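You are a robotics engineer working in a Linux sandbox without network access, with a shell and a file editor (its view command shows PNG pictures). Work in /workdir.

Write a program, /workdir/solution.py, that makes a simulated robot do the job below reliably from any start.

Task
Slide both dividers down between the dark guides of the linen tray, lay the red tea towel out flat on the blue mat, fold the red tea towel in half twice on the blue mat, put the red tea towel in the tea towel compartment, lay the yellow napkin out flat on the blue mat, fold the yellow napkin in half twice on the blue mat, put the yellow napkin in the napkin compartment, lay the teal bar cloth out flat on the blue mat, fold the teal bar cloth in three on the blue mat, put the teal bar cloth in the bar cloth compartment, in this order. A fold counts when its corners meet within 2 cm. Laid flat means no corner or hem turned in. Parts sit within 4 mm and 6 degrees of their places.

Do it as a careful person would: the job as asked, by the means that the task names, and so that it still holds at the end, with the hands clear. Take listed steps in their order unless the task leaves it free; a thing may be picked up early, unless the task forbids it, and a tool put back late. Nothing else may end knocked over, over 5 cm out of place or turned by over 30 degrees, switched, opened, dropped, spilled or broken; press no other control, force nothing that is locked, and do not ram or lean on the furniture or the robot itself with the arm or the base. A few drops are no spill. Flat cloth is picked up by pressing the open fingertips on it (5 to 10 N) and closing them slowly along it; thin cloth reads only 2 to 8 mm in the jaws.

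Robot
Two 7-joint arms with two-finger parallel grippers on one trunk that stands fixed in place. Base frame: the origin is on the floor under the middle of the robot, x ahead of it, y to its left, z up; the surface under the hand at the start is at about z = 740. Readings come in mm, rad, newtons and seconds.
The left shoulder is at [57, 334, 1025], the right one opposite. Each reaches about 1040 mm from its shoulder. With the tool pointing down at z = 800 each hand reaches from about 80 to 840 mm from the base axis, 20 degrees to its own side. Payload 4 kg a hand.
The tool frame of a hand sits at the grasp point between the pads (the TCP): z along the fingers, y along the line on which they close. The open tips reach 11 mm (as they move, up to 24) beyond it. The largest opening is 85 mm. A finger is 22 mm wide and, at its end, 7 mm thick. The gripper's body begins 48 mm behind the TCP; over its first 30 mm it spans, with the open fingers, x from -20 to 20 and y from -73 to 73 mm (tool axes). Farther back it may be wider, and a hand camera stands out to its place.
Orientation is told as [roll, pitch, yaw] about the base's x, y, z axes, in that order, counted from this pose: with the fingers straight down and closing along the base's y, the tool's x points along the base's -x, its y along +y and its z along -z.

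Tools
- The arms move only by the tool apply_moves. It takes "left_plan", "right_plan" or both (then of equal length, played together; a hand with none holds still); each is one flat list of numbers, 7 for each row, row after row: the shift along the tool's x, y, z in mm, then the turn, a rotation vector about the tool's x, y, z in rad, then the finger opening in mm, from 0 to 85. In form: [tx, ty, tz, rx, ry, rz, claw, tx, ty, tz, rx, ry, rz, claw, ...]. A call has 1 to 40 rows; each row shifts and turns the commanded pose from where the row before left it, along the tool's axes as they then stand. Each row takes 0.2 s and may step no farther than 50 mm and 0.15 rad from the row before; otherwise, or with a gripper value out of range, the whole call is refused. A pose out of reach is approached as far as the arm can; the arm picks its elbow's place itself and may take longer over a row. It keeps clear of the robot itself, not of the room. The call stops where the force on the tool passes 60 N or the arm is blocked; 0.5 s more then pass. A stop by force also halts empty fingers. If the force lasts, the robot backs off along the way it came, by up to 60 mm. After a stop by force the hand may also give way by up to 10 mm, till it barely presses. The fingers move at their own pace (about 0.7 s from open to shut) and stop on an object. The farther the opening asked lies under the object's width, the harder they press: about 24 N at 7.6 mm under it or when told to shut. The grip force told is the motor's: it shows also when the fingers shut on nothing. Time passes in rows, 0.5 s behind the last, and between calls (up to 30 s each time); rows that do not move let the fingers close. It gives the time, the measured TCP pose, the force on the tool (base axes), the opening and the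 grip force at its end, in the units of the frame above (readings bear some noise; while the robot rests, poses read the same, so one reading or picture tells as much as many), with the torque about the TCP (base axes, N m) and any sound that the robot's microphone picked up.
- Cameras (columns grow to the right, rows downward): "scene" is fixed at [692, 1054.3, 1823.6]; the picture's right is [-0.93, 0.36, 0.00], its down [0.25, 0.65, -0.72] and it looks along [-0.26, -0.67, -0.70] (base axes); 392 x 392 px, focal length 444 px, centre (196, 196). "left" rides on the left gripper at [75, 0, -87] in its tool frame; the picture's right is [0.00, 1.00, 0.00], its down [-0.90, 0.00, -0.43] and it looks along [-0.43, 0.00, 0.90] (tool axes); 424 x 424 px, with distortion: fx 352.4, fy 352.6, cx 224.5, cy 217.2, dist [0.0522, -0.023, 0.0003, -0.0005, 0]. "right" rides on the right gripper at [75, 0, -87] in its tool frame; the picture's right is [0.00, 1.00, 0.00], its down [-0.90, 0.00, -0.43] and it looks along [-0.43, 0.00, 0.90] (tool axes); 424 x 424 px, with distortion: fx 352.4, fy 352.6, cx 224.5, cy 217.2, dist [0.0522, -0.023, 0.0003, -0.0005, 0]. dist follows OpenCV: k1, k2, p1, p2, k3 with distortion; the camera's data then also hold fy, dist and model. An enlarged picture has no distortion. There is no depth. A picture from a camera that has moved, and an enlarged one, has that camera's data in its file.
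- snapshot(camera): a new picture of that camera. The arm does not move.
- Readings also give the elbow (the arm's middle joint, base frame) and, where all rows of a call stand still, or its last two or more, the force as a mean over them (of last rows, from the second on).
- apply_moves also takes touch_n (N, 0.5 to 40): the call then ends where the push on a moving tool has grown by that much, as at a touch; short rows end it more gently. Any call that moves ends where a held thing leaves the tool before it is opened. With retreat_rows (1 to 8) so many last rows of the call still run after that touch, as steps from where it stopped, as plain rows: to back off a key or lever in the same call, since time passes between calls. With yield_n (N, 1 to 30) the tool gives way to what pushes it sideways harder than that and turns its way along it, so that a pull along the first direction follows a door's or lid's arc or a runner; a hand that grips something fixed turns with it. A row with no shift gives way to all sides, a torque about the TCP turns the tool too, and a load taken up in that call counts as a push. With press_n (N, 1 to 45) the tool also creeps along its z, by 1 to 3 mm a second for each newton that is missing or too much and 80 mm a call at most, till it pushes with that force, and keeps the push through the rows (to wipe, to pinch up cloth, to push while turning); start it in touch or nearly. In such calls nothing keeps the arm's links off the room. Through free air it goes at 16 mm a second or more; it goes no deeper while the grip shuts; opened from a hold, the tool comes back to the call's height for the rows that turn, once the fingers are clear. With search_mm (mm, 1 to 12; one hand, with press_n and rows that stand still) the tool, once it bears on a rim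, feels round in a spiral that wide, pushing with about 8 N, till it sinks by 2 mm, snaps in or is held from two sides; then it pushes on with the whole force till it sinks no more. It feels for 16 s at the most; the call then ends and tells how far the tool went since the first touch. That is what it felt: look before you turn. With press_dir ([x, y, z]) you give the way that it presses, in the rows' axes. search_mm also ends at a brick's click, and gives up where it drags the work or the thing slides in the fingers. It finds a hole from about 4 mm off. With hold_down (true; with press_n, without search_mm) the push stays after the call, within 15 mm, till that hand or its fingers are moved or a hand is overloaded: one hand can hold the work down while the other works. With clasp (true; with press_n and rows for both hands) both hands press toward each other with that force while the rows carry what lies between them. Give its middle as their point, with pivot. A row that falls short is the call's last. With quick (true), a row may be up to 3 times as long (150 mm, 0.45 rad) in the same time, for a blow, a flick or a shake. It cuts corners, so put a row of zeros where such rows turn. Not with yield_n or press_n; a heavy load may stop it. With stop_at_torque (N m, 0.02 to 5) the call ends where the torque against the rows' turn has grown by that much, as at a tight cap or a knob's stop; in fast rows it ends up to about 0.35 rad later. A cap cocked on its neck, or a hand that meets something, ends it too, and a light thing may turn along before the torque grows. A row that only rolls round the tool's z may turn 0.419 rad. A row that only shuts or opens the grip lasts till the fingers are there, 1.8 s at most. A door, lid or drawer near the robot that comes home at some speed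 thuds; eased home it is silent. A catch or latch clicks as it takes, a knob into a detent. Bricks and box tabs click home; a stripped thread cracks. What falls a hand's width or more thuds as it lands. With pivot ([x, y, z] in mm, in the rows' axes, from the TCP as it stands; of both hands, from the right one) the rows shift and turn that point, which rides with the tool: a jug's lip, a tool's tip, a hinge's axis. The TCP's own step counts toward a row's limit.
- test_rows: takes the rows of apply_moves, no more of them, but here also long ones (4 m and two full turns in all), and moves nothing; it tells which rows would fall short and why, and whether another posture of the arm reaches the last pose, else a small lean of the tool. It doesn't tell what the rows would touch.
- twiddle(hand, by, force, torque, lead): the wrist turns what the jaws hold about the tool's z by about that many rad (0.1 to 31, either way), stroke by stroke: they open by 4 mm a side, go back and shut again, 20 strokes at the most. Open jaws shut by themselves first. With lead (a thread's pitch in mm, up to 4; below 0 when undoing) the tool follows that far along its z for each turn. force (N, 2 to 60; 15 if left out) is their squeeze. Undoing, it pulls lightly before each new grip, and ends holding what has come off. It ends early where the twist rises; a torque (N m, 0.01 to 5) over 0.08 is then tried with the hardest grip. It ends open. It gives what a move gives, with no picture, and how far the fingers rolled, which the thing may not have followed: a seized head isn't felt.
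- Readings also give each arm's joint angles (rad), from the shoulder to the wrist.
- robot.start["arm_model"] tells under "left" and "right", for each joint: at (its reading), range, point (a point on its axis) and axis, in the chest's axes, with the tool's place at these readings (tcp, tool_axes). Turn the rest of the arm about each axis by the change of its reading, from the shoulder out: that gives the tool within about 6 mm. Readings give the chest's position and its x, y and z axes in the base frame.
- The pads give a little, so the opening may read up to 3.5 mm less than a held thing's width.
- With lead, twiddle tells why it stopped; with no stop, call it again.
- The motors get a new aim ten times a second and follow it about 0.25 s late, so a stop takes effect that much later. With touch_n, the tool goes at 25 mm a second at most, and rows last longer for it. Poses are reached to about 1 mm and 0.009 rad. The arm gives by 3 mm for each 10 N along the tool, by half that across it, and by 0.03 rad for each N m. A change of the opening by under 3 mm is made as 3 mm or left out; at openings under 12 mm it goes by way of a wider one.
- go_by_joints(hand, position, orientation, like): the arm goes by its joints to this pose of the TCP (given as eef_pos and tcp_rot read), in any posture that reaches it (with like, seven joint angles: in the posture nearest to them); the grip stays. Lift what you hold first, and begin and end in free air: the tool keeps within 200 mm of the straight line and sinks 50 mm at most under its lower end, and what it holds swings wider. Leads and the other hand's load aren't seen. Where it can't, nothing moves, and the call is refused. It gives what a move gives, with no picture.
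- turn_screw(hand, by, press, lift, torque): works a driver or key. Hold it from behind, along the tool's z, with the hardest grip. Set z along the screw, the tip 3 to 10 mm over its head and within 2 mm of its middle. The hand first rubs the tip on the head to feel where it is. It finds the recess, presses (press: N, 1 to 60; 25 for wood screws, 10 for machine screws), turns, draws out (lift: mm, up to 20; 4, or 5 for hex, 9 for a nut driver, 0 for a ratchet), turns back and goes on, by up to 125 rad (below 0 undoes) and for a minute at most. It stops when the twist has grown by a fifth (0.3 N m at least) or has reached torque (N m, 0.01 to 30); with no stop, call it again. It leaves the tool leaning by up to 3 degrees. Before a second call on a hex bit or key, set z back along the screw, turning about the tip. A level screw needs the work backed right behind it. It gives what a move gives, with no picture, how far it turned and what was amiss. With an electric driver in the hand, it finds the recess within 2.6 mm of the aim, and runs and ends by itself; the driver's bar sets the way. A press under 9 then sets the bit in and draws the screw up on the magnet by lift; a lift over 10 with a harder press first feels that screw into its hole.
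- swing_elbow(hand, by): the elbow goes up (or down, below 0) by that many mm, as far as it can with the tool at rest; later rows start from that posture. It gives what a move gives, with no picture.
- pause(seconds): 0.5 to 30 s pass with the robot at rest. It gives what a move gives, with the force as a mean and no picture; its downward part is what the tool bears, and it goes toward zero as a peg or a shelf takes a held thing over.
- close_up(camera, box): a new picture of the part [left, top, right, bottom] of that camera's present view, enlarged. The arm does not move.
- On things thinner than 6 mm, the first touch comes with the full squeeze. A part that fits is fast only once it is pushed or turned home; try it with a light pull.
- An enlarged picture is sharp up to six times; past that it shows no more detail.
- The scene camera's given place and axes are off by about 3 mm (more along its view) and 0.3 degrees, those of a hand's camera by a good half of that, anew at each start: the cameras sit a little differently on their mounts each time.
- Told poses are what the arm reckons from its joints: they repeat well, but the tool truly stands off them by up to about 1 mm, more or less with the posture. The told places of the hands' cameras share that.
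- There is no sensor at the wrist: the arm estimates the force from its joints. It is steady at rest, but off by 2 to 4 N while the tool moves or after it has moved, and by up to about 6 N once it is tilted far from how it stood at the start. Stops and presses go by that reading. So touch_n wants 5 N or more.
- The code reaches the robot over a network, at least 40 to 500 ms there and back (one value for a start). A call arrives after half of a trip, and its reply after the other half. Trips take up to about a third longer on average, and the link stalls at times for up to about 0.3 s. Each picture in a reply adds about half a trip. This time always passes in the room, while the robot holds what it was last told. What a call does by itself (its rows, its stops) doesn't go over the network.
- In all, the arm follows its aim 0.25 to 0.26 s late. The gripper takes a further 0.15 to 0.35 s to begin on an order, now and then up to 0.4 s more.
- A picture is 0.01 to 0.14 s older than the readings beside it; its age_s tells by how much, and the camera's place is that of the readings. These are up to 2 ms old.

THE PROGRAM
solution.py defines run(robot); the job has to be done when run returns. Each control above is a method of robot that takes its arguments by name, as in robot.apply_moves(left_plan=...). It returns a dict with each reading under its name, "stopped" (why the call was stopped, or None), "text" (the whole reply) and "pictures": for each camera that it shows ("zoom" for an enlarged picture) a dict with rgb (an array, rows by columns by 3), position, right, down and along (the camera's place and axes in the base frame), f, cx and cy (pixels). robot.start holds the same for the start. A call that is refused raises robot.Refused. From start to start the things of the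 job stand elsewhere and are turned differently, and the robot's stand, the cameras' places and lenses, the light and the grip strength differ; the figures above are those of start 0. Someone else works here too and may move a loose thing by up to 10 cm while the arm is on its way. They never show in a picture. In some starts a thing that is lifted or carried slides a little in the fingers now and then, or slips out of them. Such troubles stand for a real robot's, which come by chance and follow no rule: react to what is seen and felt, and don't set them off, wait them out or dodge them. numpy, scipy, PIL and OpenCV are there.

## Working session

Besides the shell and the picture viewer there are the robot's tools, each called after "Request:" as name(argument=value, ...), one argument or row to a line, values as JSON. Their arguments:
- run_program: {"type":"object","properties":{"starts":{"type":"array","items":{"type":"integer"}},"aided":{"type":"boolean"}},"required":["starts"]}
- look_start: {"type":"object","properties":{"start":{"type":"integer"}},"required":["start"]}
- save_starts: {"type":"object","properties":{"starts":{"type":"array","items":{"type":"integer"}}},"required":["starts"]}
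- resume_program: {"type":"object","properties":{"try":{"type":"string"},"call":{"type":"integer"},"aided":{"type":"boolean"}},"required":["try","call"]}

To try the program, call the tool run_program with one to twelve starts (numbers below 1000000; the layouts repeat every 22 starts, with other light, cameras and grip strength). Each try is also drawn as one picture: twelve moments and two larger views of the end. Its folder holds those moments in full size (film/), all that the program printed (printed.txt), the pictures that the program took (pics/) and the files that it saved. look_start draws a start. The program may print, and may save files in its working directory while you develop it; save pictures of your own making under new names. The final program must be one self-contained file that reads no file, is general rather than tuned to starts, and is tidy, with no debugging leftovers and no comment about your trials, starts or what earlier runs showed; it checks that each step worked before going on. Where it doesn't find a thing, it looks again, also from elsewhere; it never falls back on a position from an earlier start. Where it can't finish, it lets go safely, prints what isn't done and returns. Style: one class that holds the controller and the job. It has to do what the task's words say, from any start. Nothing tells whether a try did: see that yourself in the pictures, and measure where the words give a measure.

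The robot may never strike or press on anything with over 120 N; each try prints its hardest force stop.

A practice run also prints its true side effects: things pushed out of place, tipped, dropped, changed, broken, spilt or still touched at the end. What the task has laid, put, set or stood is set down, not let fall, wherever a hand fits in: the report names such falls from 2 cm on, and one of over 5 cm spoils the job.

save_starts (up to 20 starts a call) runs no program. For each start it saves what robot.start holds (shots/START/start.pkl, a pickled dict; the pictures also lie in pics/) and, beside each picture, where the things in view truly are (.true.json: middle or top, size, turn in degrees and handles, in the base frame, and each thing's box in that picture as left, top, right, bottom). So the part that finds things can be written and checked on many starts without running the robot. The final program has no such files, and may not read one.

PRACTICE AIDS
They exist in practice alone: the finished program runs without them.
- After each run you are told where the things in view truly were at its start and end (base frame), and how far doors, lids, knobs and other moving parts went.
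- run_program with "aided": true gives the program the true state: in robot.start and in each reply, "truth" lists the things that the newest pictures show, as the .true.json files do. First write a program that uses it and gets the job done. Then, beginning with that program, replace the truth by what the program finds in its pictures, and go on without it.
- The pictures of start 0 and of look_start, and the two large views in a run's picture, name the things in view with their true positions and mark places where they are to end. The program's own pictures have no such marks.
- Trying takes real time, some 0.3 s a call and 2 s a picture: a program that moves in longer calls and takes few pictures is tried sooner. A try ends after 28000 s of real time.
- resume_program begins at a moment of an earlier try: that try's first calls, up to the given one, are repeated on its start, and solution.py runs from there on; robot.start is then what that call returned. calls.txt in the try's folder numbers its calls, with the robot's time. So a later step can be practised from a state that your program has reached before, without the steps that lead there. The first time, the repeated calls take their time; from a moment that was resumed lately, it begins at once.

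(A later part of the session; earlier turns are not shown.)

```bash
cd /workdir; cat dev/p1_head.py dev/p2_core.py
```

```text
"""Fit the dividers into the linen tray, then spread, fold and put away three cloths.

Lengths are in mm and angles in rad, in the base frame.  A pose is the vector
[x, y, z, yaw, lean_x, lean_y]: the place of the shut fingertips, the turn about the vertical
(not wrapped, as the wrist cannot pass its stop) and the way in which the wrist leans over.
"""
import itertools

import cv2
import numpy as np
from scipy import ndimage, optimize
from scipy.spatial.transform import Rotation

HANDS = ("left", "right")
SIDE = {"left": 1, "right": -1}
OTHER = {"left": "right", "right": "left"}
SHOULDER = {"left": np.array([58., 334., 1025.]), "right": np.array([58., -334., 1025.])}
UPPER_ARM, FOREARM, HAND = 421.0, 314.0, 334.0
REACH = (270.0, 715.0)      # shoulder to wrist, with a margin
TIP = 24.5                  # shut fingertips beyond the TCP
CAMERA = np.array([75., 0., -87. - TIP])    # from the fingertips, along the tool's axes
DOWN = np.diag([-1., 1., -1.])
AHEAD, LEFTWARD = np.eye(2)
OUTWARD = 1.5 * np.pi       # yaw (times SIDE) with the camera on the hand's own side
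# Balls that cover a hand: x, y, z from the fingertips along the tool's axes, and the radius.
HAND_BALLS = np.array([[0, 24, -10, 14], [0, -24, -10, 14], [0, 36, -50, 20], [0, -36, -50, 20], [0, 40, -85, 28],
                       [0, -40, -85, 28], [0, 0, -120, 55], [62, 0, -130, 35], [40, 20, -190, 38], [40, -20, -190, 38],
                       [0, 0, -190, 52], [0, 0, -255, 50], [0, 0, -HAND, 55]], float)
# Places on the fingers, opened by 38 mm, that must pass a hanging corner freely.
JAWS = np.array([(x, way * y, z) for way in (1, -1) for x in (-11, 3) for y, z in ((19, 0), (26, 0), (19, -18), (19, -36), (36, -50))], float)
ARM_RADII = np.r_[HAND_BALLS[:, 3], [55.] * 4]

MAT_SIZE = np.array([360., 480.])
MAT_TINT = np.array([-0.27, 0.245])
TRAY = np.array([493., 296., 48.])
INSIDE = np.array([477., 280.])
DIVIDER = np.array([277., 6., 40.])
SLOTS = (60.5, -120.5)      # along the tray, from its middle
CLOTHS = {
    "red": dict(name="red tea towel", size=(412., 273.), thickness=2., leaves=4, compartment=(63.5, 238.5)),
    "yellow": dict(name="yellow napkin", size=(275., 275.), thickness=2., leaves=4, compartment=(-117.5, 57.5)),
    "teal": dict(name="teal bar cloth", size=(247., 247.), thickness=5., leaves=3, compartment=(-238.5, -123.5)),
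}


class Stuck(Exception):
    """A step could not be done."""


# ---------------------------------------------------------------------- geometry

def unit(v):
    v = np.asarray(v, float)
    return v / max(np.linalg.norm(v), 1e-9)


def cross(a, b):
    return a[..., 0] * b[..., 1] - a[..., 1] * b[..., 0]


def normal(v):
    return np.array([-v[1], v[0]])


def heading(angle):
    return np.array([np.cos(angle), np.sin(angle)])


def bearing(v):
    return np.arctan2(v[1], v[0])


def wrapped(angle, period=2 * np.pi):
    return (angle + period / 2) % period - period / 2


def depth_in(polygon, point):
    """How far a point lies inside a polygon; below zero outside it."""
    return cv2.pointPolygonTest(polygon.astype(np.float32), tuple(map(float, point)), True)


def pose_at(xy, z, yaw, lean=(0., 0.)):
    return np.array([xy[0], xy[1], z, yaw, lean[0], lean[1]], float)


def spun(vectors, angle):
    """Vectors turned about the vertical."""
    return Rotation.from_rotvec([0, 0, angle]).apply(vectors)


def tilted(pose, angle):
    """A pose turned about the y axis through its fingertips, with its top forward."""
    turn = Rotation.from_rotvec([0, angle, 0]) * Rotation.from_rotvec([-pose[5], pose[4], 0])
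    up, (_, _, z, w) = turn.apply([0, 0, 1]), turn.as_quat()
    return pose_at(pose, pose[2], pose[3] + 2 * np.arctan(z / w), unit(up[:2]) * np.arccos(min(up[2], 1)))


def at_height(pose, z):
    return pose_at(pose, z, pose[3], pose[4:])


def shifted(pose, by):
    return pose + np.r_[by, np.zeros(6 - len(by))]


def axes_of(pose):
    c, s = np.cos(pose[3]), np.sin(pose[3])
    return cv2.Rodrigues(np.array([-pose[5], pose[4], 0.]))[0] @ np.array([[-c, -s, 0], [-s, c, 0], [0, 0, -1.]])


def wrist_of(hand, pose):
    """The wrist's place as seen from the shoulder."""
    return pose[:3] - HAND * axes_of(pose)[:, 2] - SHOULDER[hand]


def wrist_room(hand, pose):
    """How far the hand may still turn before the last joint meets its stop."""
    turn = SIDE[hand] * (pose[3] - bearing(wrist_of(hand, pose)))
    return min(turn, 2 * np.pi - turn)


def yaws_across(hand, xy, across):
    """The yaws at which a hand's fingers close along a direction, the one with most room first."""
    middle = bearing(np.asarray(xy) - SHOULDER[hand][:2]) + SIDE[hand] * np.pi
    best = middle + wrapped(bearing(across) - np.pi / 2 - middle, np.pi)
    return best, best - np.copysign(np.pi, best - middle)


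def arm_of(hand, pose):
    """The middles of the balls that cover an arm, and by how many mm the pose overtaxes it."""
    axes = axes_of(pose)
    balls = pose[:3] + HAND_BALLS[:, :3] @ axes.T
    span = np.linalg.norm(balls[-1] - SHOULDER[hand])
    toward = (balls[-1] - SHOULDER[hand]) / span
    along = min((span ** 2 + UPPER_ARM ** 2 - FOREARM ** 2) / (2 * span), UPPER_ARM)
    elbow = SHOULDER[hand] + along * toward + np.sqrt(UPPER_ARM ** 2 - along ** 2) * unit([0, 0, 1] - toward[2] * toward)
    bend = np.arccos(np.clip(unit(balls[-1] - elbow) @ axes[:, 2], -1, 1))
    forearm = balls[-1] + np.outer([0.25, 0.5, 0.75, 1], elbow - balls[-1])
    return np.vstack([balls, forearm]), [REACH[0] - span, span - REACH[1], 200 * (bend - 1.92)]


def gap_between(first, second):
    return (np.linalg.norm(first[:, None] - second, axis=2) - ARM_RADII[:, None] - ARM_RADII).min()


def faults(poses, gap=12.0):
    """By how many mm poses are out of reach, or bring the two arms too close together."""
    arms = [arm_of(hand, pose) for hand, pose in poses.items()]
    excess = [value for _, strains in arms for value in strains]
    if len(arms) == 2:
        excess.append(gap - gap_between(arms[0][0], arms[1][0]))
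    return np.maximum(excess, 0)


def tip_rise(opening):
    """How far the fingertips draw back as they open."""
    return 57 * (1 - np.sqrt(1 - (opening / 114 - 0.1) ** 2))


def eased(poses, rocking=1.0):
    """The poses, leaning as little as frees them of faults, and the cost of it (inf if nothing does).

    `rocking` weighs a lean that lifts one fingertip above the other."""
    def leaning(x):
        return {hand: pose + np.r_[0, 0, 0, 0, a * heading(pose[3]) + b / rocking * normal(heading(pose[3]))]
                for (hand, pose), (a, b) in zip(poses.items(), x.reshape(-1, 2))}

    x = np.zeros(2 * len(poses))
    if faults(poses).max() > 0:
        x = optimize.least_squares(lambda x: np.r_[x, faults(leaning(x)) / 2], x, max_nfev=25, xtol=1e-3, ftol=1e-3).x
    leant = leaning(x)
    room = min(wrist_room(hand, pose) for hand, pose in leant.items())
    if faults(leant).max() > 4 or room < 0.05 or np.abs(x).max() > (0.42 if rocking > 10 else 0.9):
        return leant, np.inf
    return leant, x @ x + max(0, 0.4 - room)


def eased_way(stations):
    """Ease each (poses, rocking) of a way; gives the poses and the summed cost."""
    way, total = [], 0.0
    for poses, rocking in stations:
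        poses, cost = eased(poses, rocking)
        way.append(poses)
        total += cost * (4 if rocking > 10 else 1)
        if total == np.inf:
            break
    return way, total


def best_way(drafts, tries=4):
    """Of drafts (stations, price), the eased way that costs least, and its cost."""
    rough = [price + sum(faults(poses).sum() for poses, _ in stations[::2] + stations[-1:]) / 400 for stations, price in drafts]
    best = None, np.inf
    for index in np.argsort(rough):
        stations, price = drafts[index]
        if tries and price < best[1] - 0.05 and min(wrist_room(h, p) for poses, _ in stations for h, p in poses.items()) > 0:
            way, cost = eased_way(stations)
            best = min(best, (way, cost + price), key=lambda option: option[1])
            tries -= 1
    return best


# ---------------------------------------------------------------------- pictures

def project(pic, points):
    """Pixels of points in the base frame."""
    d = np.asarray(points, float) - pic["position"]
    depth = np.maximum(d @ pic["along"], 1.0)
    x, y = d @ pic["right"] / depth, d @ pic["down"] / depth
    if "dist" in pic:
        k1, k2, p1, p2, k3 = pic["dist"]
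        r2 = np.minimum(x * x + y * y, 1.5)
        gain = 1 + r2 * (k1 + r2 * (k2 + r2 * k3))
        x, y = x * gain + 2 * p1 * x * y + p2 * (r2 + 2 * x * x), y * gain + p1 * (r2 + 2 * y * y) + 2 * p2 * x * y
    return np.stack([pic["cx"] + pic["f"] * x, pic["cy"] + pic.get("fy", pic["f"]) * y], -1)


def sample(pic, xy, z):
    """Tint and brightness at a 2-D array of places on a level, and where these are in view."""
    pixels = project(pic, np.dstack([xy, np.broadcast_to(z, xy.shape[:2])])).astype(np.float32) - 0.5
    seen = cv2.remap(pic["clear"], pixels, None, cv2.INTER_NEAREST) > 0
    return cv2.remap(pic["tint"], pixels, None, cv2.INTER_LINEAR), seen


def grid(middle, half, step=1.0):
    spans = [m + np.arange(-h, h, step) for m, h in zip(middle, np.broadcast_to(half, 2))]
    return np.dstack(np.meshgrid(*spans, indexing="ij"))


def tint_of(rgb):
    """Log red/green and log blue/green, counted from the table's grey, and log brightness."""
    level = np.log(cv2.GaussianBlur(rgb.astype(np.float32), (0, 0), 0.7) + 4)
    tint = level[..., [0, 2]] - level[..., 1:2]
    lit = tint[level[..., 1] > np.log(35)]
    grey = np.array([0.07, -0.06])
    for spread in (0.13, 0.06, 0.04):
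        near = np.concatenate([t[np.abs(t - grey).max(1) < spread] for t in (lit, lit - MAT_TINT)])
        if len(near) > 500:
            grey = np.median(near, 0)
    return np.dstack([tint - grey, level[..., 1]]).astype(np.float32)


def colour_masks(tint, colour):
    """Where a colour may be, and where it surely is."""
    red, blue = tint[..., 0], tint[..., 1]
    if colour == "blue":
        near = np.abs(tint[..., :2] - MAT_TINT).max(-1)
        return near < 0.12, near < 0.05
    if colour == "bamboo":
        maybe = (blue < -0.22) & (red < -0.85 * blue) & (red > -0.33 * blue)
        return maybe, maybe & (blue > -0.7)
    if colour == "teal":
        return (red < -0.2) & (blue < 0.02 - 0.25 * red) & (blue > -0.2), (red < -0.45) & (np.abs(blue) < 0.15)
    if colour == "yellow":
        return (blue < -0.2) & (red > 0.02) & (red < -0.75 * blue), (blue < -0.8) & (red < -0.4 * blue) & (red > 0)
    maybe = (blue > -0.16 - 0.15 * red) & (blue < -0.045 + 0.35 * np.maximum(red - 0.03, 0)) & (red > -0.02)
    return maybe, (red > 0.6) & (blue > -0.25)


def distance_to(mask):
    return cv2.distanceTransform((~mask).astype(np.uint8), cv2.DIST_L2, 5)


def main_part(mask, votes):
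    """The joined part of a mask that holds most of the votes, with its holes filled."""
    labels, count = ndimage.label(mask)
    return ndimage.binary_fill_holes(labels == 1 + np.bincount(labels[votes], minlength=count + 2)[1:].argmax())


def patch_of(pic, colour, places, z):
    """The main patch of a colour on a grid of places (None without one), and the grid's seen part."""
    tint, seen = sample(pic, places, z)
    maybe, sure = colour_masks(tint, colour)
    step = np.linalg.norm(places[1, 0] - places[0, 0])
    kernel = np.ones((3, 3), np.uint8)
    sure &= seen
    maybe &= seen & (distance_to(sure) * step < 24)
    maybe = cv2.morphologyEx(cv2.morphologyEx(maybe.astype(np.uint8), cv2.MORPH_OPEN, kernel), cv2.MORPH_CLOSE, kernel)
    patch = main_part(maybe, sure)
    return (patch if (patch & sure).sum() * step ** 2 > 300 else None), seen


def outline_of(mask, places):
    """A patch's outline, anticlockwise, at steps of 1 mm."""
    contour = max(cv2.findContours(mask.astype(np.uint8), cv2.RETR_EXTERNAL, cv2.CHAIN_APPROX_NONE)[0], key=len)[:, 0]
    points = ndimage.gaussian_filter1d(places[contour[:, 1], contour[:, 0]], 1.0, axis=0, mode="wrap")
    if cross(points, np.roll(points, -1, 0)).sum() < 0:
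        points = points[::-1]
    points = np.vstack([points, points[:1]])
    run = np.r_[0, np.cumsum(np.linalg.norm(np.diff(points, axis=0), axis=1))]
    steps = np.arange(0, run[-1], 1.0)
    return np.c_[np.interp(steps, run, points[:, 0]), np.interp(steps, run, points[:, 1])]


def lifted(pic, xy, z, height):
    """The place at another height on the line of sight to a place."""
    eye = pic["position"]
    return eye[:2] + (xy - eye[:2]) * (eye[2] - height) / (eye[2] - z)


def quad_of(outline):
    """The four corners, anticlockwise, of the straight-sided figure that fits an outline, and the worst misfit."""
    quad = cv2.boxPoints(cv2.minAreaRect(outline.astype(np.float32))).astype(float)
    if cross(quad[1] - quad[0], quad[2] - quad[1]) < 0:
        quad = quad[::-1]
    for _ in range(2):
        sides = np.roll(quad, -1, 0) - quad
        off = np.array([cross(unit(side), outline - start) for start, side in zip(quad, sides)])
        lines = []
        for k in range(4):
            points = outline[np.abs(off).argmin(0) == k]
            if len(points) < 10:
                return quad, np.inf
            lines.append(cv2.fitLine(points.astype(np.float32), cv2.DIST_L1, 0, 0.01, 0.01).ravel().astype(float))
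        quad = np.array([a[2:] + a[:2] * cross(b[2:] - a[2:], b[:2]) / cross(a[:2], b[:2])
                         for a, b in zip(np.roll(lines, 1, 0), lines)])
    return quad, np.abs(off).min(0).max()


def meeting_point(eyes, sights):
    """The place nearest to lines of sight, and by how much the worst of them misses it."""
    across = [np.eye(3) - np.outer(unit(sight), unit(sight)) for sight in sights]
    point = np.linalg.solve(np.sum(across, 0), np.sum([a @ eye for a, eye in zip(across, eyes)], 0))
    return point, max(np.linalg.norm(a @ (point - eye)) for a, eye in zip(across, eyes))


def hems_at(tip, eyes, sights):
    """The directions of a hanging corner's two hems that best fit its edges in the views, and the misfit."""
    turns = np.array(list(itertools.product(np.arange(0, np.pi, 0.08), np.arange(-0.7, 0.71, 0.14), np.arange(-0.7, 0.71, 0.1))))
    hems = Rotation.from_euler("ZXY", turns).as_matrix() @ np.array([[1, -1], [0, 0], [1, 1]]) / np.sqrt(2)
    misfit = 0.05 * (turns[:, 1:] ** 2).sum(1)
    for eye, sight in zip(eyes, sights):
        right = unit(np.cross(tip - eye, [0, 0, 1]))
        up = np.cross(right, unit(tip - eye))
        edges = np.array([unit(edge) - unit(sight[0]) for edge in sight[1:]])
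        misfit += ((np.sort(np.arctan2(right @ hems, up @ hems)) - np.sort(np.arctan2(edges @ right, edges @ up))) ** 2).sum(1)
    return hems[misfit.argmin()].T, misfit.min()


# A box is the vector [x, y, z, yaw, pitch, roll].  A view is a camera's place, a level, and the
# points on that level behind the outline of what the camera sees of bamboo.

def box_axes(box):
    return Rotation.from_euler("ZYX", box[3:]).as_matrix()
< truncated lines 345-402 >
...own = None
        self.obstacles = []
        self.variant = {}
        self.random = np.random.default_rng(0)

    # ------------------------------------------------------------------ moving

    def pose(self, hand):
        axes = Rotation.from_euler("xyz", self.reading[hand + "_tcp_rot"]).as_matrix() @ DOWN
        up = -axes[:, 2]
        pose = pose_at(self.reading[hand + "_eef_pos"], 0, 0, unit(up[:2]) * np.arctan2(np.hypot(*up[:2]), up[2]))
        pose[:3] = self.reading[hand + "_eef_pos"] - TIP * up
        closing = DOWN @ axes_of(pose).T @ axes[:, 1]
        by_joint = bearing(wrist_of(hand, pose)) + SIDE[hand] * (np.pi - self.reading[hand + "_joint angles"][6])
        pose[3] = by_joint + wrapped(bearing(closing) - np.pi / 2 - by_joint)
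        return pose

    def poses(self, hands=HANDS):
        return {hand: self.pose(hand) for hand in hands}

    def force(self, hand):
        return np.array(self.reading.get(hand + "_mean force", self.reading[hand + "_force"]))

    def width(self, hand):
        return self.reading[hand + "_gripper_width"]

    def play(self, path, grips=None, **options):
        """Play a list of poses for one or both hands, one row each.  True if it was played to its end."""
        for first in range(0, len(path), 40):
            plans = {}
            for hand in path[0]:
                rows, last = [], self.pose(hand)
                for number, poses in enumerate(path[first:first + 40], first):
                    axes, then = axes_of(last), axes_of(poses[hand])
                    shift = poses[hand][:3] - TIP * then[:, 2] - last[:3] + TIP * axes[:, 2]
                    if grips is not None:
                        self.grip[hand] = np.broadcast_to(grips, len(path))[number]
                    rows += [*axes.T @ shift, *Rotation.from_matrix(axes.T @ then).as_rotvec(), self.grip[hand]]
                    last = poses[hand]
                plans[hand + "_plan"] = [float(value) for value in rows]
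            self.reading = self.robot.apply_moves(**plans, **options)
            if self.reading["stopped"] or "out of reach" in self.reading["text"]:
                return False
        return True

    def path_through(self, stations, step=44.0):
        """Evenly paced rows from where the hands are, straight from station to station."""
        path = [self.poses(stations[0])]
        for station in stations:
            last = path[-1]
            count = 1
            for hand, pose in station.items():
                change, twist = pose - last[hand], 1 + 0.17 * max(pose[4:] @ pose[4:], last[hand][4:] @ last[hand][4:])
                count = max(count, int(np.ceil(max(np.linalg.norm(change[:3]) / step, twist * np.linalg.norm(change[3:]) / 0.135))))
            path += [{hand: last[hand] + (station[hand] - last[hand]) * (k + 1) / count for hand in station} for k in range(count)]
        return path[1:]

    def move(self, *stations, grip=None, step=44.0, **options):
        return self.play(self.path_through(stations, step), grip, **options)

    def nudge(self, hands, by, **options):
        return self.move({hand: shifted(self.pose(hand), by) for hand in hands}, **options)

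    def set_fingers(self, hands, *openings, **options):
        self.play([self.poses(hands)] * len(openings), openings, **options)

    def rest_pose(self, hand):
        return pose_at((400, SIDE[hand] * 400 + SIDE[hand] * max(0, SIDE[hand] * self.mat[1])), self.level + 300, SIDE[hand] * OUTWARD)

    def route(self, goals):
        """Rows to the goals, clear of the table's things and of each other; a hand with no goal makes way."""
        safe = self.level + 95
        now = self.poses()
        rest = {hand: self.rest_pose(hand) for hand in HANDS}
        raised = {hand: at_height(pose, max(pose[2], safe)) for hand, pose in now.items()}

        def parted(poses):
            apart = 30 * unit(poses["left"][:2] - poses["right"][:2]) + [0, 110]
            return {hand: shifted(pose, SIDE[hand] * apart) for hand, pose in poses.items()}

        options = []
        for end in [dict(raised, **goals), dict(rest, **goals)] if len(goals) == 1 else [goals]:
            over = {hand: at_height(pose, max(pose[2], safe)) for hand, pose in end.items()}
            for detour in ([], [parted(raised)], [parted(over)], [parted(raised), parted(over)], [parted(raised), rest, parted(over)]):
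                stations = [raised] + detour + [over, end]
                kept = [s for s, last in zip(stations, [now] + stations) if max(np.abs(s[h] - last[h]).max() for h in HANDS) > 0.01]
                path = self.path_through(kept or [now])
                excess = np.array([faults(poses, 45) for poses in path])
                risk = (excess[:, -1] ** 2).sum() / 150 + np.maximum(excess[:, :-1] - 15, 0).sum() / 30
                options.append((risk + len(path), path))
                if risk < 1:
                    break
        return min(options, key=lambda option: option[0])[1]

    def travel(self, goals, grip=None):
        """Take the hands to their goals, by way of their rest poses if need be.  True once they are there."""
        if grip is not None:
            self.grip.update(dict.fromkeys(goals, grip))
        for again in (False, True):
            if again:
                self.nudge(HANDS, [0, 0, 20])
                for hand in HANDS:
                    self.move({hand: shifted(self.pose(hand), [0, SIDE[hand] * 120])})
                self.move({hand: self.rest_pose(hand) for hand in HANDS})
            path = self.route(goals)
            if not self.play(path) and not self.reading["stopped"]:
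                self.move(path[-1])
            if all(np.linalg.norm(self.pose(hand)[:3] - goal[:3]) < 5 for hand, goal in goals.items()):
                return True
        return False

    def take_posture(self, hand):
        """Bring an arm to its own side, elbow up, with the wrist well clear of its stops."""
        pose = self.rest_pose(hand)
        self.reading = self.robot.go_by_joints(hand=hand, position=(pose[:3] + [0, 0, TIP]).tolist(),
                                               orientation=[0., 0., wrapped(pose[3])], like=[-0.2, 0.2, 0., 1.55, 0., 1.4, -1.57])

    # ------------------------------------------------------------------ seeing

    def develop(self, pic, camera):
        """A picture with its tints, its part that no finger hides, and its camera's true place."""
        pic = dict(pic, camera=camera, tint=tint_of(pic["rgb"]), clear=np.ones(pic["rgb"].shape[:2], np.uint8))
        pic["clear"][[0, -1]] = pic["clear"][:, [0, -1]] = 0
        if camera in HANDS:
            pose = self.pose(camera)
            for way in (1, -1):
                pad = self.width(camera) / 2 - 2
                finger = [(x, way * y, z) for x in (-14, 14) for y, z in ((pad, 0), (pad + 16, 0), (pad, -45), (pad + 45, -50))]
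                pixels = project(pic, pose[:3] + np.array(finger) @ axes_of(pose).T)
                cv2.fillConvexPoly(pic["clear"], cv2.convexHull(np.round(pixels).astype(np.int32)), 0)
            pic = self.remounted(pic, self.mount[camera])
        return pic

    @staticmethod
    def remounted(pic, error):
        axes = np.array([pic["right"], pic["down"], pic["along"]]).T
        right, down, along = (axes @ Rotation.from_rotvec(error[3:] / 1000).as_matrix()).T
        return dict(pic, position=pic["position"] + axes @ error[:3], right=right, down=down, along=along)

    def picture(self, camera):
        return self.develop(self.robot.snapshot(camera=camera)["pictures"][camera], camera)

    def view_poses(self, hands, middle, apart=130.0, height=330.0):
        """Poses high over a place, from which each camera looks in from its hand's own side."""
        return eased({hand: pose_at(middle + [0, SIDE[hand] * apart], self.level + height, SIDE[hand] * OUTWARD) for hand in hands})[0]

    def mat_rim(self, pic, reach):
        """Points of the mat's rim in a picture, as lines of sight in the camera's axes, and their sides."""
        sights, sides = [], []
        across = np.arange(-reach, reach + 0.1, 0.25)
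        for side in range(4):
            out = heading(self.mat_turn + side * np.pi / 2)
            depth, length = MAT_SIZE[side % 2] / 2, MAT_SIZE[1 - side % 2] / 2
            feet = self.mat + depth * out + np.arange(10 - length, length - 9, 8)[:, None] * normal(out)
            tint, seen = sample(pic, feet[:, None] + across[:, None] * out, self.level)
            blue = tint[..., :2] @ MAT_TINT / (MAT_TINT @ MAT_TINT)
            odd = np.abs(cross(tint[..., :2], unit(MAT_TINT))).max(1)
            inner, outer = blue[:, :8].mean(1), blue[:, -8:].mean(1)
            good = seen.all(1) & (np.abs(inner - 1) < 0.2) & (np.abs(outer) < 0.2) & (odd < 0.08)
            share = (blue > (inner * 0.55 + outer * 0.45)[:, None]).mean(1)
            rim = feet[good] + (2 * share[good, None] - 1) * reach * out
            rays = np.c_[rim, np.full(len(rim), self.level)] - pic["position"]
            sights.append(rays @ np.array([pic["right"], pic["down"], pic["along"]]).T)
            sides += [side] * len(rim)
        return np.vstack(sights), np.array(sides, int)

    def fit_mat(self, pics):
        """Fit the mat's place, and how each hand's camera sits on its mount, to the mat's rim."""
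        for reach in (14, 5):
            rims = [self.mat_rim(self.remounted(pic, self.mount[pic["camera"]]), reach) for pic in pics]

            def misfit(x):
                errors = [x[3:4] / 3, x[4:] / np.tile([0.5] * 3 + [0.8] * 3, 2)]
                for pic, (sights, sides) in zip(pics, rims):
                    cam = self.remounted(pic, x[4:].reshape(2, 6)[HANDS.index(pic["camera"])])
                    rays = sights @ np.array([cam["right"], cam["down"], cam["along"]])
                    out = heading(x[2] / 1000 + sides * np.pi / 2).T
                    from_outside = out @ (cam["position"][:2] - x[:2]) > MAT_SIZE[sides % 2] / 2
                    drop = self.level - 2 * from_outside - cam["position"][2]
                    points = cam["position"][:2] + rays[:, :2] * (drop / rays[:, 2])[:, None]
                    blur = x[3] * drop / 400
                    errors.append((((points - x[:2]) * out).sum(1) - MAT_SIZE[sides % 2] / 2 - blur) / 1.5)
                return np.concatenate(errors)

            if len(set(np.concatenate([sides for _, sides in rims]))) < 3:
                return False
            guess = np.r_[self.mat, self.mat_turn * 1000, 0, self.mount["left"], self.mount["right"]]
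            x = optimize.least_squares(misfit, guess, loss="soft_l1").x
            self.mat, self.mat_turn = x[:2], x[2] / 1000
            self.mount = dict(zip(HANDS, x[4:].reshape(2, 6)))
        return True

    def feel_level(self):
        """Learn the mat's height by setting both hands' fingertips on it."""
        poses = {hand: pose_at(self.mat + [0, SIDE[hand] * 90], self.level + 25, SIDE[hand] * OUTWARD) for hand in HANDS}
        self.travel(poses, 20)
        self.set_fingers(HANDS, *[20] * 14, press_n=8)
        pressed = [self.pose(hand)[2] for hand in HANDS if self.force(hand)[2] > 5]
        if pressed:
            self.level = min(pressed) + 0.5

    def find_mat(self):
        """Find the mat, and use its rim to learn how the hands' cameras really sit."""
        places = grid((500, 0), (400, 800), 2.0)
        pics = [self.picture(camera) for camera in ("scene",) + HANDS]
        for _ in range(4):
            patches = [patch_of(pic, "blue", places, self.level)[0] for pic in pics]
            blue = np.any([np.zeros(places.shape[:2], bool)] + [p for p in patches if p is not None], 0)
            if blue.any():
                middle, size, turn = cv2.minAreaRect(places[blue].astype(np.float32))
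                self.mat, self.mat_turn = np.array(middle), wrapped(np.radians(turn), np.pi / 2)
                if np.abs(np.sort(size) - MAT_SIZE).max() < 25:
                    break
            self.travel(self.view_poses(HANDS, self.mat))
            pics = [self.picture(hand) for hand in HANDS]
        else:
            raise Stuck("the blue mat is not to be seen")
        self.feel_level()
        pics = []
        for x, y, height, yaw in ((130, 215, 105, 1.5), (40, 130, 285, 1.0), (-110, 225, 105, 0.5), (-40, 170, 285, 1.5)):
            poses = {hand: pose_at(self.mat + [x, SIDE[hand] * y], self.level + height, SIDE[hand] * yaw * np.pi) for hand in HANDS}
            self.travel(eased(poses)[0], 85)
            pics += [self.picture(hand) for hand in HANDS]
        if not self.fit_mat(pics):
            raise Stuck("the rim of the blue mat is not to be seen")

    def on_mat(self, points, margin=0.0):
        along = heading(self.mat_turn)
        return (np.abs((points - self.mat) @ np.c_[along, normal(along)]) < MAT_SIZE / 2 + margin).all(-1)

    def shape_in(self, pics, colour, middle):
        """A cloth's outline where all the pictures agree on it, or None."""
        places = grid(middle, 300)
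        views = [(pic, *patch_of(pic, colour, places, self.level + 2)) for pic in pics]
        views = [view for view in views if view[1] is not None]
        if not views:
            return None
        seen = np.any([seen for _, _, seen in views], 0)
        mask = seen & np.all([patch | ~ndimage.binary_erosion(seen, iterations=3) for _, patch, seen in views], 0)
        mask &= np.any([patch for _, patch, _ in views], 0)
        if mask.sum() < 1000:
            return None
        mask = main_part(mask, mask)
        seen[[0, -1]] = seen[:, [0, -1]] = False
        return dict(outline=outline_of(mask, places), area=mask.sum(), middle=places[mask].mean(0),
                    whole=not (mask & ndimage.binary_dilation(~seen, iterations=4)).any())

    def sightings(self, spotted):
        """Rough places of a thing: by the scene camera, then by looking the table over."""
        places = grid((560, self.mat[1]), (360, 680), 3.0)
        for spot in [None] + list(itertools.product((620, 380), (-60, 330, -400, 120, 560))):
            camera = "scene" if spot is None else HANDS[int(self.mat[1] + spot[1] < 0)]
            if spot is not None:
                self.travel(self.view_poses([camera], np.array([spot[0], self.mat[1] + spot[1]]), 40), 85)
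            mask = spotted(self.picture(camera), places)
            if mask is not None:
                yield places[mask].mean(0)

    def look_at_mat(self, colour):
        """The shape of a cloth that lies on the mat, from both hands' cameras; None if it is not there."""
        middle = self.mat
        for _ in range(2):
            self.travel(self.view_poses(HANDS, middle), 85)
            shape = self.shape_in([self.picture(hand) for hand in HANDS], colour, middle)
            if shape is None or not self.on_mat(shape["middle"]):
                return None
            if shape["whole"]:
                break
            middle = shape["middle"]
        return shape
```

```bash
cd /workdir; sed -n 340,392p dev/p1_head.py; sed -n 1,14p dev/p2_core.py; cat dev/p3_tray.py
```

```text
# A box is the vector [x, y, z, yaw, pitch, roll].  A view is a camera's place, a level, and the
# points on that level behind the outline of what the camera sees of bamboo.

def box_axes(box):
    return Rotation.from_euler("ZYX", box[3:]).as_matrix()


def box_corners(box, size):
    return box[:3] + np.array(list(itertools.product((-0.5, 0.5), repeat=3))) * size @ box_axes(box).T


def footprint(box, size):
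    return cv2.convexHull(box_corners(box, size)[:, :2].astype(np.float32))[:, 0].astype(float)


def off_box(views, box, size):
    """How far each point of the views lies outside a box's outline."""
    corners, distances = box_corners(box, size), []
    for eye, z, points in views:
        shadow = eye[:2] + (corners[:, :2] - eye[:2]) * (eye[2] - z) / (eye[2] - corners[:, 2:])
        hull = shadow[cv2.convexHull(shadow.astype(np.float32), returnPoints=False)[:, 0]]
        out = -normal((np.roll(hull, -1, 0) - hull).T)
        out /= np.linalg.norm(out, axis=0)
        distances.append((points @ out - (hull * out.T).sum(1)).max(1))
    return np.concatenate(distances)


def fit_box(views, box, size, free, scales):
    """The box that fits the views best when its `free` entries may change, with ever less regard for strays."""
    box, units = box.copy(), np.array([1, 1, 1, 0.007, 0.007, 0.05])[free]

    def misfit(x):
        trial = box.copy()
        trial[free] += x * units
        return np.r_[off_box(views, trial, size), 0.05 * x]

    for scale in scales:
        box[free] += units * optimize.least_squares(misfit, np.zeros(len(free)), loss="arctan", f_scale=scale, max_nfev=15, ftol=1e-4).x
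    return box


def view_of(pic, mask, seen, places, z):
    contours = cv2.findContours(mask.astype(np.uint8), cv2.RETR_EXTERNAL, cv2.CHAIN_APPROX_NONE)[0]
    columns, rows = np.vstack([np.zeros((0, 1, 2), int), *contours])[::3, 0].T
    inside = ndimage.binary_erosion(seen, iterations=4)[rows, columns]
    return pic["position"], z, places[rows[inside], columns[inside]]


def without(views, dropped):
    parts = np.split(dropped, np.cumsum([len(points) for _, _, points in views])[:-1])
    return [(eye, z, points[~part]) for (eye, z, points), part in zip(views, parts)]


class LinenJob:
    def __init__(self, robot):
        self.robot = robot
        self.reading = robot.start
        self.grip = {hand: 85.0 for hand in HANDS}
        self.mount = {hand: np.zeros(6) for hand in HANDS}
        self.mat = np.array([440., 0.])
        self.mat_turn = 0.0
        self.level = 742.0
        self.tray = self.tray_as_shown = None
        self.obstacles = []
        self.variant = {}
        self.random = np.random.default_rng(0)


    # ------------------------------------------------------------------ the tray and its dividers

    def tray_patch(self, pic, places):
        """The tray's patch on a grid of places, without narrow things beside it (None without it), and the grid's seen part."""
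        patch, seen = patch_of(pic, "bamboo", places, self.level + 46)
        if patch is None:
            return None, seen
        step = places[1, 0, 0] - places[0, 0, 0]
        core = patch & (distance_to(~patch & seen) * step > 66)
        near = distance_to(core) * step < 96
        return (patch & near if (patch & near).sum() * step ** 2 > 35000 else None), seen & (near | ~patch)

    def tray_in_scene(self):
        """The tray's box as the scene camera shows it."""
        pic, places = self.picture("scene"), grid(self.tray[:2], 400, 2.0)
        patch, seen = self.tray_patch(pic, places)
        views = [view_of(pic, np.zeros_like(seen) if patch is None else patch, seen, places, self.level + 46)]
        boxes = [fit_box(views, self.tray, TRAY, [0, 1, 3], scales) for scales in ((3,), (40, 12, 4))]
        return max(boxes, key=lambda box: (np.abs(off_box(views, box, TRAY)) < 5).sum())

    def tray_has_moved(self):
        corners = box_corners(self.tray_in_scene(), TRAY)
        return all(np.abs(corners - box_corners(box, TRAY)).max() > 22 for box in (self.tray, self.tray_as_shown))

    def in_tray(self, along, height):
        return self.tray[:3] + [*along * heading(self.tray[3]), height - TRAY[2] / 2]

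    def tray_at(self, middle):
        """The tray's box from a close look at a place, or None; its dark guides tell which way round it stands."""
        for _ in range(3):
            places, views, pics, covered = grid(middle, 420), [], [], []
            for shift, yaw in ((-40, -OUTWARD), (40, np.pi - OUTWARD)):
                self.travel(eased({"right": pose_at(middle + [0, shift], self.level + 400, yaw)})[0], 85)
                pics.append(self.picture("right"))
                patch, seen = self.tray_patch(pics[-1], places)
                if patch is None:
                    return None
                views.append(view_of(pics[-1], patch, seen, places, self.level + 46))
                covered.append(places[patch])
            centre, size, turn = cv2.minAreaRect(np.vstack(covered).astype(np.float32))
            tray = np.array([*centre, self.level + 22, np.radians(turn + 90 * (size[0] < size[1])), 0, 0])
            tray = fit_box(views, tray, TRAY, [0, 1, 3], (15, 4))
            if np.linalg.norm(tray[:2] - middle) < 50 and (np.abs(off_box(views, tray, TRAY)) < 3).mean() > 0.6:
                posts = np.array([[slot + a, b] for slot in SLOTS for a in (-7, 7) for b in (-136, 136)]) @ box_axes(tray)[:2, :2].T
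                light = [np.median([sample(pic, (tray[:2] + way * posts)[None], tray[2])[0][0, :, 2] for pic in pics]) for way in (1, -1)]
                return tray + [0, 0, 0, np.pi * (light[0] > light[1]), 0, 0]
            middle = tray[:2]
        return None

    def find_tray(self):
        for middle in self.sightings(lambda pic, places: self.tray_patch(pic, places)[0]):
            self.tray = self.tray_at(middle)
            if self.tray is not None:
                self.tray_as_shown = self.tray_in_scene()
                return
        raise Stuck("the linen tray is not to be seen")

    def strips_in(self, pic, places):
        """The long patches of bamboo outside the tray on a grid of places, and the grid's seen part."""
        tint, seen = sample(pic, places, self.level + 24)
        step = places[1, 0, 0] - places[0, 0, 0]
        off_tray = off_box([(pic["position"], self.level + 24, places.reshape(-1, 2))], self.tray, TRAY).reshape(seen.shape)
        seen &= off_tray > 4 + 4 * step
        yellow = colour_masks(tint, "yellow")[1] & seen & (tint[..., 2] > np.log(60))
        seen &= distance_to(ndimage.binary_opening(yellow)) * step > 30
        bamboo = colour_masks(tint, "bamboo")[0]
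        shaded = self.on_mat(places, -20) & (tint[..., 1] < 0.02) & (distance_to(bamboo) * step < 18)
        labels = ndimage.label((bamboo | shaded) & seen, np.ones((3, 3)))[0]
        long = [k + 1 for k, spans in enumerate(ndimage.find_objects(labels)) if max(s.stop - s.start for s in spans) * step > 60]
        return np.where(np.isin(labels, long), labels, 0), seen

    def dividers_in(self, pics, middle):
        """The boxes of the dividers that the pictures show."""
        places, views, guesses, found = grid(middle, 280, 0.8), [], [], []
        for pic in pics:
            labels, seen = self.strips_in(pic, places)
            views.append(view_of(pic, labels > 0, seen, places, self.level + 24))
            for label in np.unique(labels)[1:]:
                centre, size, turn = cv2.minAreaRect(places[labels == label].astype(np.float32))
                yaw = np.radians(turn + 90 * (size[0] < size[1]))
                if max(size) > 200:
                    guesses += [np.array([*centre + across * normal(heading(yaw)), self.level + z, yaw, 0, roll])
                                for across in np.arange(-(min(size) // 16), min(size) // 16 + 1) * 8
                                for z, roll in ((22, 0), (21, np.pi / 2), (3, np.pi / 2), (16, 1), (16, -1))]

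        def worth(box, leeway):
            off = off_box(views, box, DIVIDER)
            return (np.abs(off) < leeway).sum() - 2 * (off < -2 * leeway).sum()

        while guesses and len(found) < 2:
            guesses.sort(key=lambda box: -worth(box, 4))
            box = max((fit_box(views, box, DIVIDER, list(range(6)), (6, 1.5)) for box in guesses[:6]), key=lambda box: worth(box, 1.5))
            if worth(box, 1.5) < 60 * len(pics):
                break
            if abs(wrapped(box[5], np.pi)) < 0.2 and abs(box[4]) < 0.05:
                upright = np.r_[box[:2], self.level + (20 if self.on_mat(box[:2]) else 24), box[3], 0, 0]
                box = fit_box(views, upright, DIVIDER, [0, 1, 3], (2,))
            slid = box + np.arange(-16, 16.1, 0.5)[:, None] * np.r_[box_axes(box)[:, 0], 0, 0, 0]
            worths = np.array([worth(box, 2) for box in slid])
            box = np.average(slid, 0, np.exp((worths - worths.max()) / 4))
            found.append(box)
            views = without(views, off_box(views, box, DIVIDER) < 3)
        return found

    def find_dividers(self, near):
        """The dividers that are not in the tray, sought first at a place if one is given."""
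        def spotted(pic, places):
            labels = self.strips_in(pic, places)[0] * (np.linalg.norm(places - self.mat, axis=2) < 560)
            labels *= places[..., 0] > self.mat[0] - MAT_SIZE[0] / 2
            return main_part(labels, labels > 0) if labels.any() else None

        for middle in itertools.chain([] if near is None else [near], self.sightings(spotted)):
            for _ in range(2):
                pics = []
                for shift in (-110, 30):
                    self.travel(self.view_poses(HANDS, middle + [shift, 0], 110, 290), 85)
                    pics += [self.picture(hand) for hand in HANDS]
                found = self.dividers_in(pics, middle)
                if not found:
                    break
                if np.linalg.norm(found[0][:2] - middle) < 90:
                    return found
                middle = found[0][:2]
        raise Stuck("a divider is not to be seen")

    @staticmethod
    def lie_of(box):
        """Whether a divider stands on its edge, and its axis that points up."""
        axes = box_axes(box)
        standing = bool(abs(axes[2, 2]) > 0.8)
        up = axes[:, 2 if standing else 1]
        return standing, up * np.sign(up[2])

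    @staticmethod
    def holding(hold, centre, yaw, tilt=0.0):
        """The pose of a hand that holds a divider on edge, off its middle and leaning along it."""
        offset, lean = hold
        return pose_at(centre[:2] + offset * heading(yaw), centre[2] + 2 - offset * tilt, yaw, (lean + tilt) * heading(yaw))

    def plan_hold(self, hand, box, goal, across):
        """How a hand can take a divider from its box to a goal: (cost, hold, pose that takes it, yaw at the goal), or None."""
        standing, up = self.lie_of(box)
        options = sorted((abs(offset) / 130 + abs(lean) + 12 * tip, (offset, lean), tip)
                         for offset, lean, tip in itertools.product((0, 40, -40, 80, -80), (0, 0.2, -0.2, 0.4, -0.4), (0, 0.06, 0.12, 0.2)))
        for (cost, hold, tip), yaw, later in itertools.product(options, yaws_across(hand, box[:2], normal(heading(box[3]))),
                                                               yaws_across(hand, goal[:2], across)):
            side = normal(heading(yaw))
            tip *= np.sign(side @ (SHOULDER[hand] - box[:3])[:2])
            take = shifted(self.holding(hold, box[:3] - 9 * (not standing) * up, yaw, up[:2] @ heading(yaw)),
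                           [*22 * tip * side * standing, 0, 0, *side * (tip + np.arcsin(side @ up[:2]) * (not standing))])
            poses = [shifted(pose, [0, 0, z]) for pose in (take, self.holding(hold, goal, later)) for z in (0, 75)]
            if all(faults({hand: pose}).max() < 6 and wrist_room(hand, pose) > 0.25 for pose in poses):
                return cost, hold, take, later
        return None

    def take_divider(self, hand, box, pose):
        """Grip a divider and draw it up.  True if the hand has it."""
        standing = self.lie_of(box)[0]
        opening, width = (26, DIVIDER[1]) if standing else (56, DIVIDER[2])
        if not self.travel(eased({hand: shifted(pose, [0, 0, 110]), OTHER[hand]: self.rest_pose(OTHER[hand])})[0], opening):
            return False
        pic, places = self.picture(hand), grid(box[:2], 150, 0.8)
        labels, seen = self.strips_in(pic, places)
        if (np.abs(off_box([view_of(pic, labels > 0, seen, places, self.level + 24)], box, DIVIDER)) < 3).sum() < 50:
            return False
        self.move({hand: shifted(pose, [0, 0, 30])})
        if not self.move({hand: pose}, step=6, touch_n=7):
            if self.pose(hand)[2] > pose[2] + 9:
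                return False
            self.nudge([hand], [0, 0, 3])
        self.set_fingers([hand], 0)
        if abs(self.width(hand) - width) > 5:
            self.let_go([hand], opening)
            return False
        return self.move({hand: shifted(pose, [0, 0, 45])}, eased({hand: at_height(pose, self.level + 105)})[0], step=25) and self.holds([hand])

    def bring_divider(self, hand, hold, centre, yaw):
        """Carry the held divider level to a place."""
        now = self.pose(hand)
        first = now[:3] - [*hold[0] * heading(now[3]), 0]
        return self.move(*[eased({hand: self.holding(hold, first + share * (centre - first), now[3] + share * (yaw - now[3]))})[0]
                           for share in np.linspace(0, 1, 2 + int(abs(yaw - now[3]) / 0.5))[1:]])

    def stand_divider(self, hand, hold, spot, yaw):
        """Set the held divider down on its edge."""
        pose = self.holding(hold, spot, yaw)
        if self.bring_divider(hand, hold, spot + [0, 0, 85], yaw) and self.move({hand: shifted(pose, [0, 0, 35])}):
            self.move({hand: shifted(pose, [0, 0, -8])}, step=5, touch_n=8)
            self.set_fingers([hand], 0, 0, 0, press_n=5)
        self.let_go([hand], 30)

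    def turn_on_edge(self, giver, offset, spot):
        """Pass a divider that is held flat to the other hand, which takes it by its faces; gives that hand's hold."""
        taker = OTHER[giver]
        centre, along = spot + [0, 0, 90], np.array([1., 0.])
        yaws = {hand: yaws_across(hand, centre[:2], normal(along))[0] for hand in HANDS}
        grips = {giver: offset * heading(yaws[giver])}
        grips[taker] = grips[giver] - 70 * np.copysign(1, grips[giver] @ along) * along
        ups = {hand: np.array([0, SIDE[hand], 1]) / np.sqrt(2) for hand in HANDS}

        def at(hand, back):
            tips = centre + [*grips[hand], 0] + back * ups[hand]
            return pose_at(tips, tips[2], yaws[hand], (0, SIDE[hand] * np.pi / 4))

        self.set_fingers([taker], 40)
        if not (self.move({giver: at(giver, -5)}) and self.move({taker: at(taker, 150)}, {taker: at(taker, 40)})
                and self.move({taker: at(taker, 2)}, step=6, touch_n=7)):
            return None
        self.set_fingers([taker], 0)
        if not self.holds([taker]):
            return None
        self.set_fingers([giver], 60)
        self.move({giver: at(giver, 150)}, {giver: self.rest_pose(giver)})
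        return grips[taker] @ heading(yaws[taker]), 0.0

    def slide_in(self, hold, seat, yaw):
        """Lower the held divider between its guides, one end first.  True if it is home."""
        def at(shift, height, tilt):
            return {"right": self.holding(hold, seat + [*shift * heading(yaw), height], yaw, tilt)}

        if not (self.bring_divider("right", hold, seat + [0, 0, 85], yaw) and self.move(at(-4, 62, 0.07))) or self.tray_has_moved():
            return False
        self.move(at(-4, 39, 0.07), step=5, touch_n=8)
        self.move(at(-2, 39, 0.07))
        free = self.force("right")
        for shift in np.arange(-0.5, 9, 1.25):
            self.move(at(shift, 39, 0.07))
            if (free - self.force("right"))[:2] @ heading(yaw) > 4:
                break
        shift = (self.pose("right")[:2] - at(0, 39, 0.07)["right"][:2]) @ heading(yaw) - 2.2
        self.move(at(shift, 39, 0.07), at(shift, 24, 0), at(shift, -8, 0), step=5, touch_n=9)
        if self.holds(["right"]):
            self.set_fingers(["right"], 0, 0, 0, press_n=8)
        if self.holds(["right"]) and self.pose("right")[2] > seat[2] + 12:
            self.nudge(["right"], [0, 0, 60], step=25)
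            return False
        self.let_go(["right"], 26)
        return self.is_seated(seat, yaw)

    def is_seated(self, seat, yaw):
        """Feel whether a divider's top edge is level with the rim near both of its ends."""
        for way in (1, -1):
            pose = self.holding((90 * way, 0), seat + [0, 0, DIVIDER[2] / 2 - 2], yaw)
            self.travel(eased({"right": shifted(pose, [0, 0, 45])}, 20)[0], 0)
            missed = self.move(eased({"right": shifted(pose, [0, 0, -7])}, 20)[0], step=5, touch_n=8)
            height = self.pose("right")[2] - pose[2]
            self.nudge(["right"], [0, 0, 50])
            if missed or abs(height) > 4.5:
                return False
        return True

    def fit_divider(self, slot):
        """Bring a divider from wherever it is, and however it lies, between the guides of a slot."""
        spot = np.array([self.mat[0], np.clip(-60, self.mat[1] - 90, self.mat[1] + 90), self.level + 20])
        near = None
        for attempt in range(12):
            if attempt % 4 == 3 or self.tray_has_moved():
                self.find_tray()
            seat, across = self.in_tray(slot, 28), heading(self.tray[3])
            found = self.find_dividers(near)
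            if len(found) == 2 and not self.obstacles:
                self.obstacles = [footprint(np.r_[(found[0] + found[1])[:3] / 2, found[0][3], 0, 0], np.array([180, 100, 20]))]
            box = min(found, key=lambda box: box[0] + 200 * (not self.lie_of(box)[0]))
            near, standing = box[:2], self.lie_of(box)[0]
            errands = [("right", seat, 0)] * standing + [("left", spot, 1), ("right", spot, 1.1)]
            plans = [(plan[0] + price, hand, goal, *plan[1:]) for hand, goal, price in errands
                     for plan in [self.plan_hold(hand, box, goal, across)] if plan]
            if not plans:
                raise Stuck("a divider is out of reach")
            _, hand, goal, hold, pose, yaw = min(plans, key=lambda plan: plan[0])
            if not self.take_divider(hand, box, pose):
                continue
            if not standing:
                hold, hand = self.turn_on_edge(hand, hold[0], spot), OTHER[hand]
                yaw = yaws_across(hand, spot[:2], across)[0]
                if hold is None:
                    self.give_up_hold(HANDS)
                    near = spot[:2]
                    continue
            if goal is seat and self.slide_in(hold, seat, yaw):
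                return
            near = None
            if self.holds([hand]):
                self.stand_divider(hand, hold, spot, yaw)
                near = spot[:2]
        raise Stuck("a divider does not go between its guides")
```

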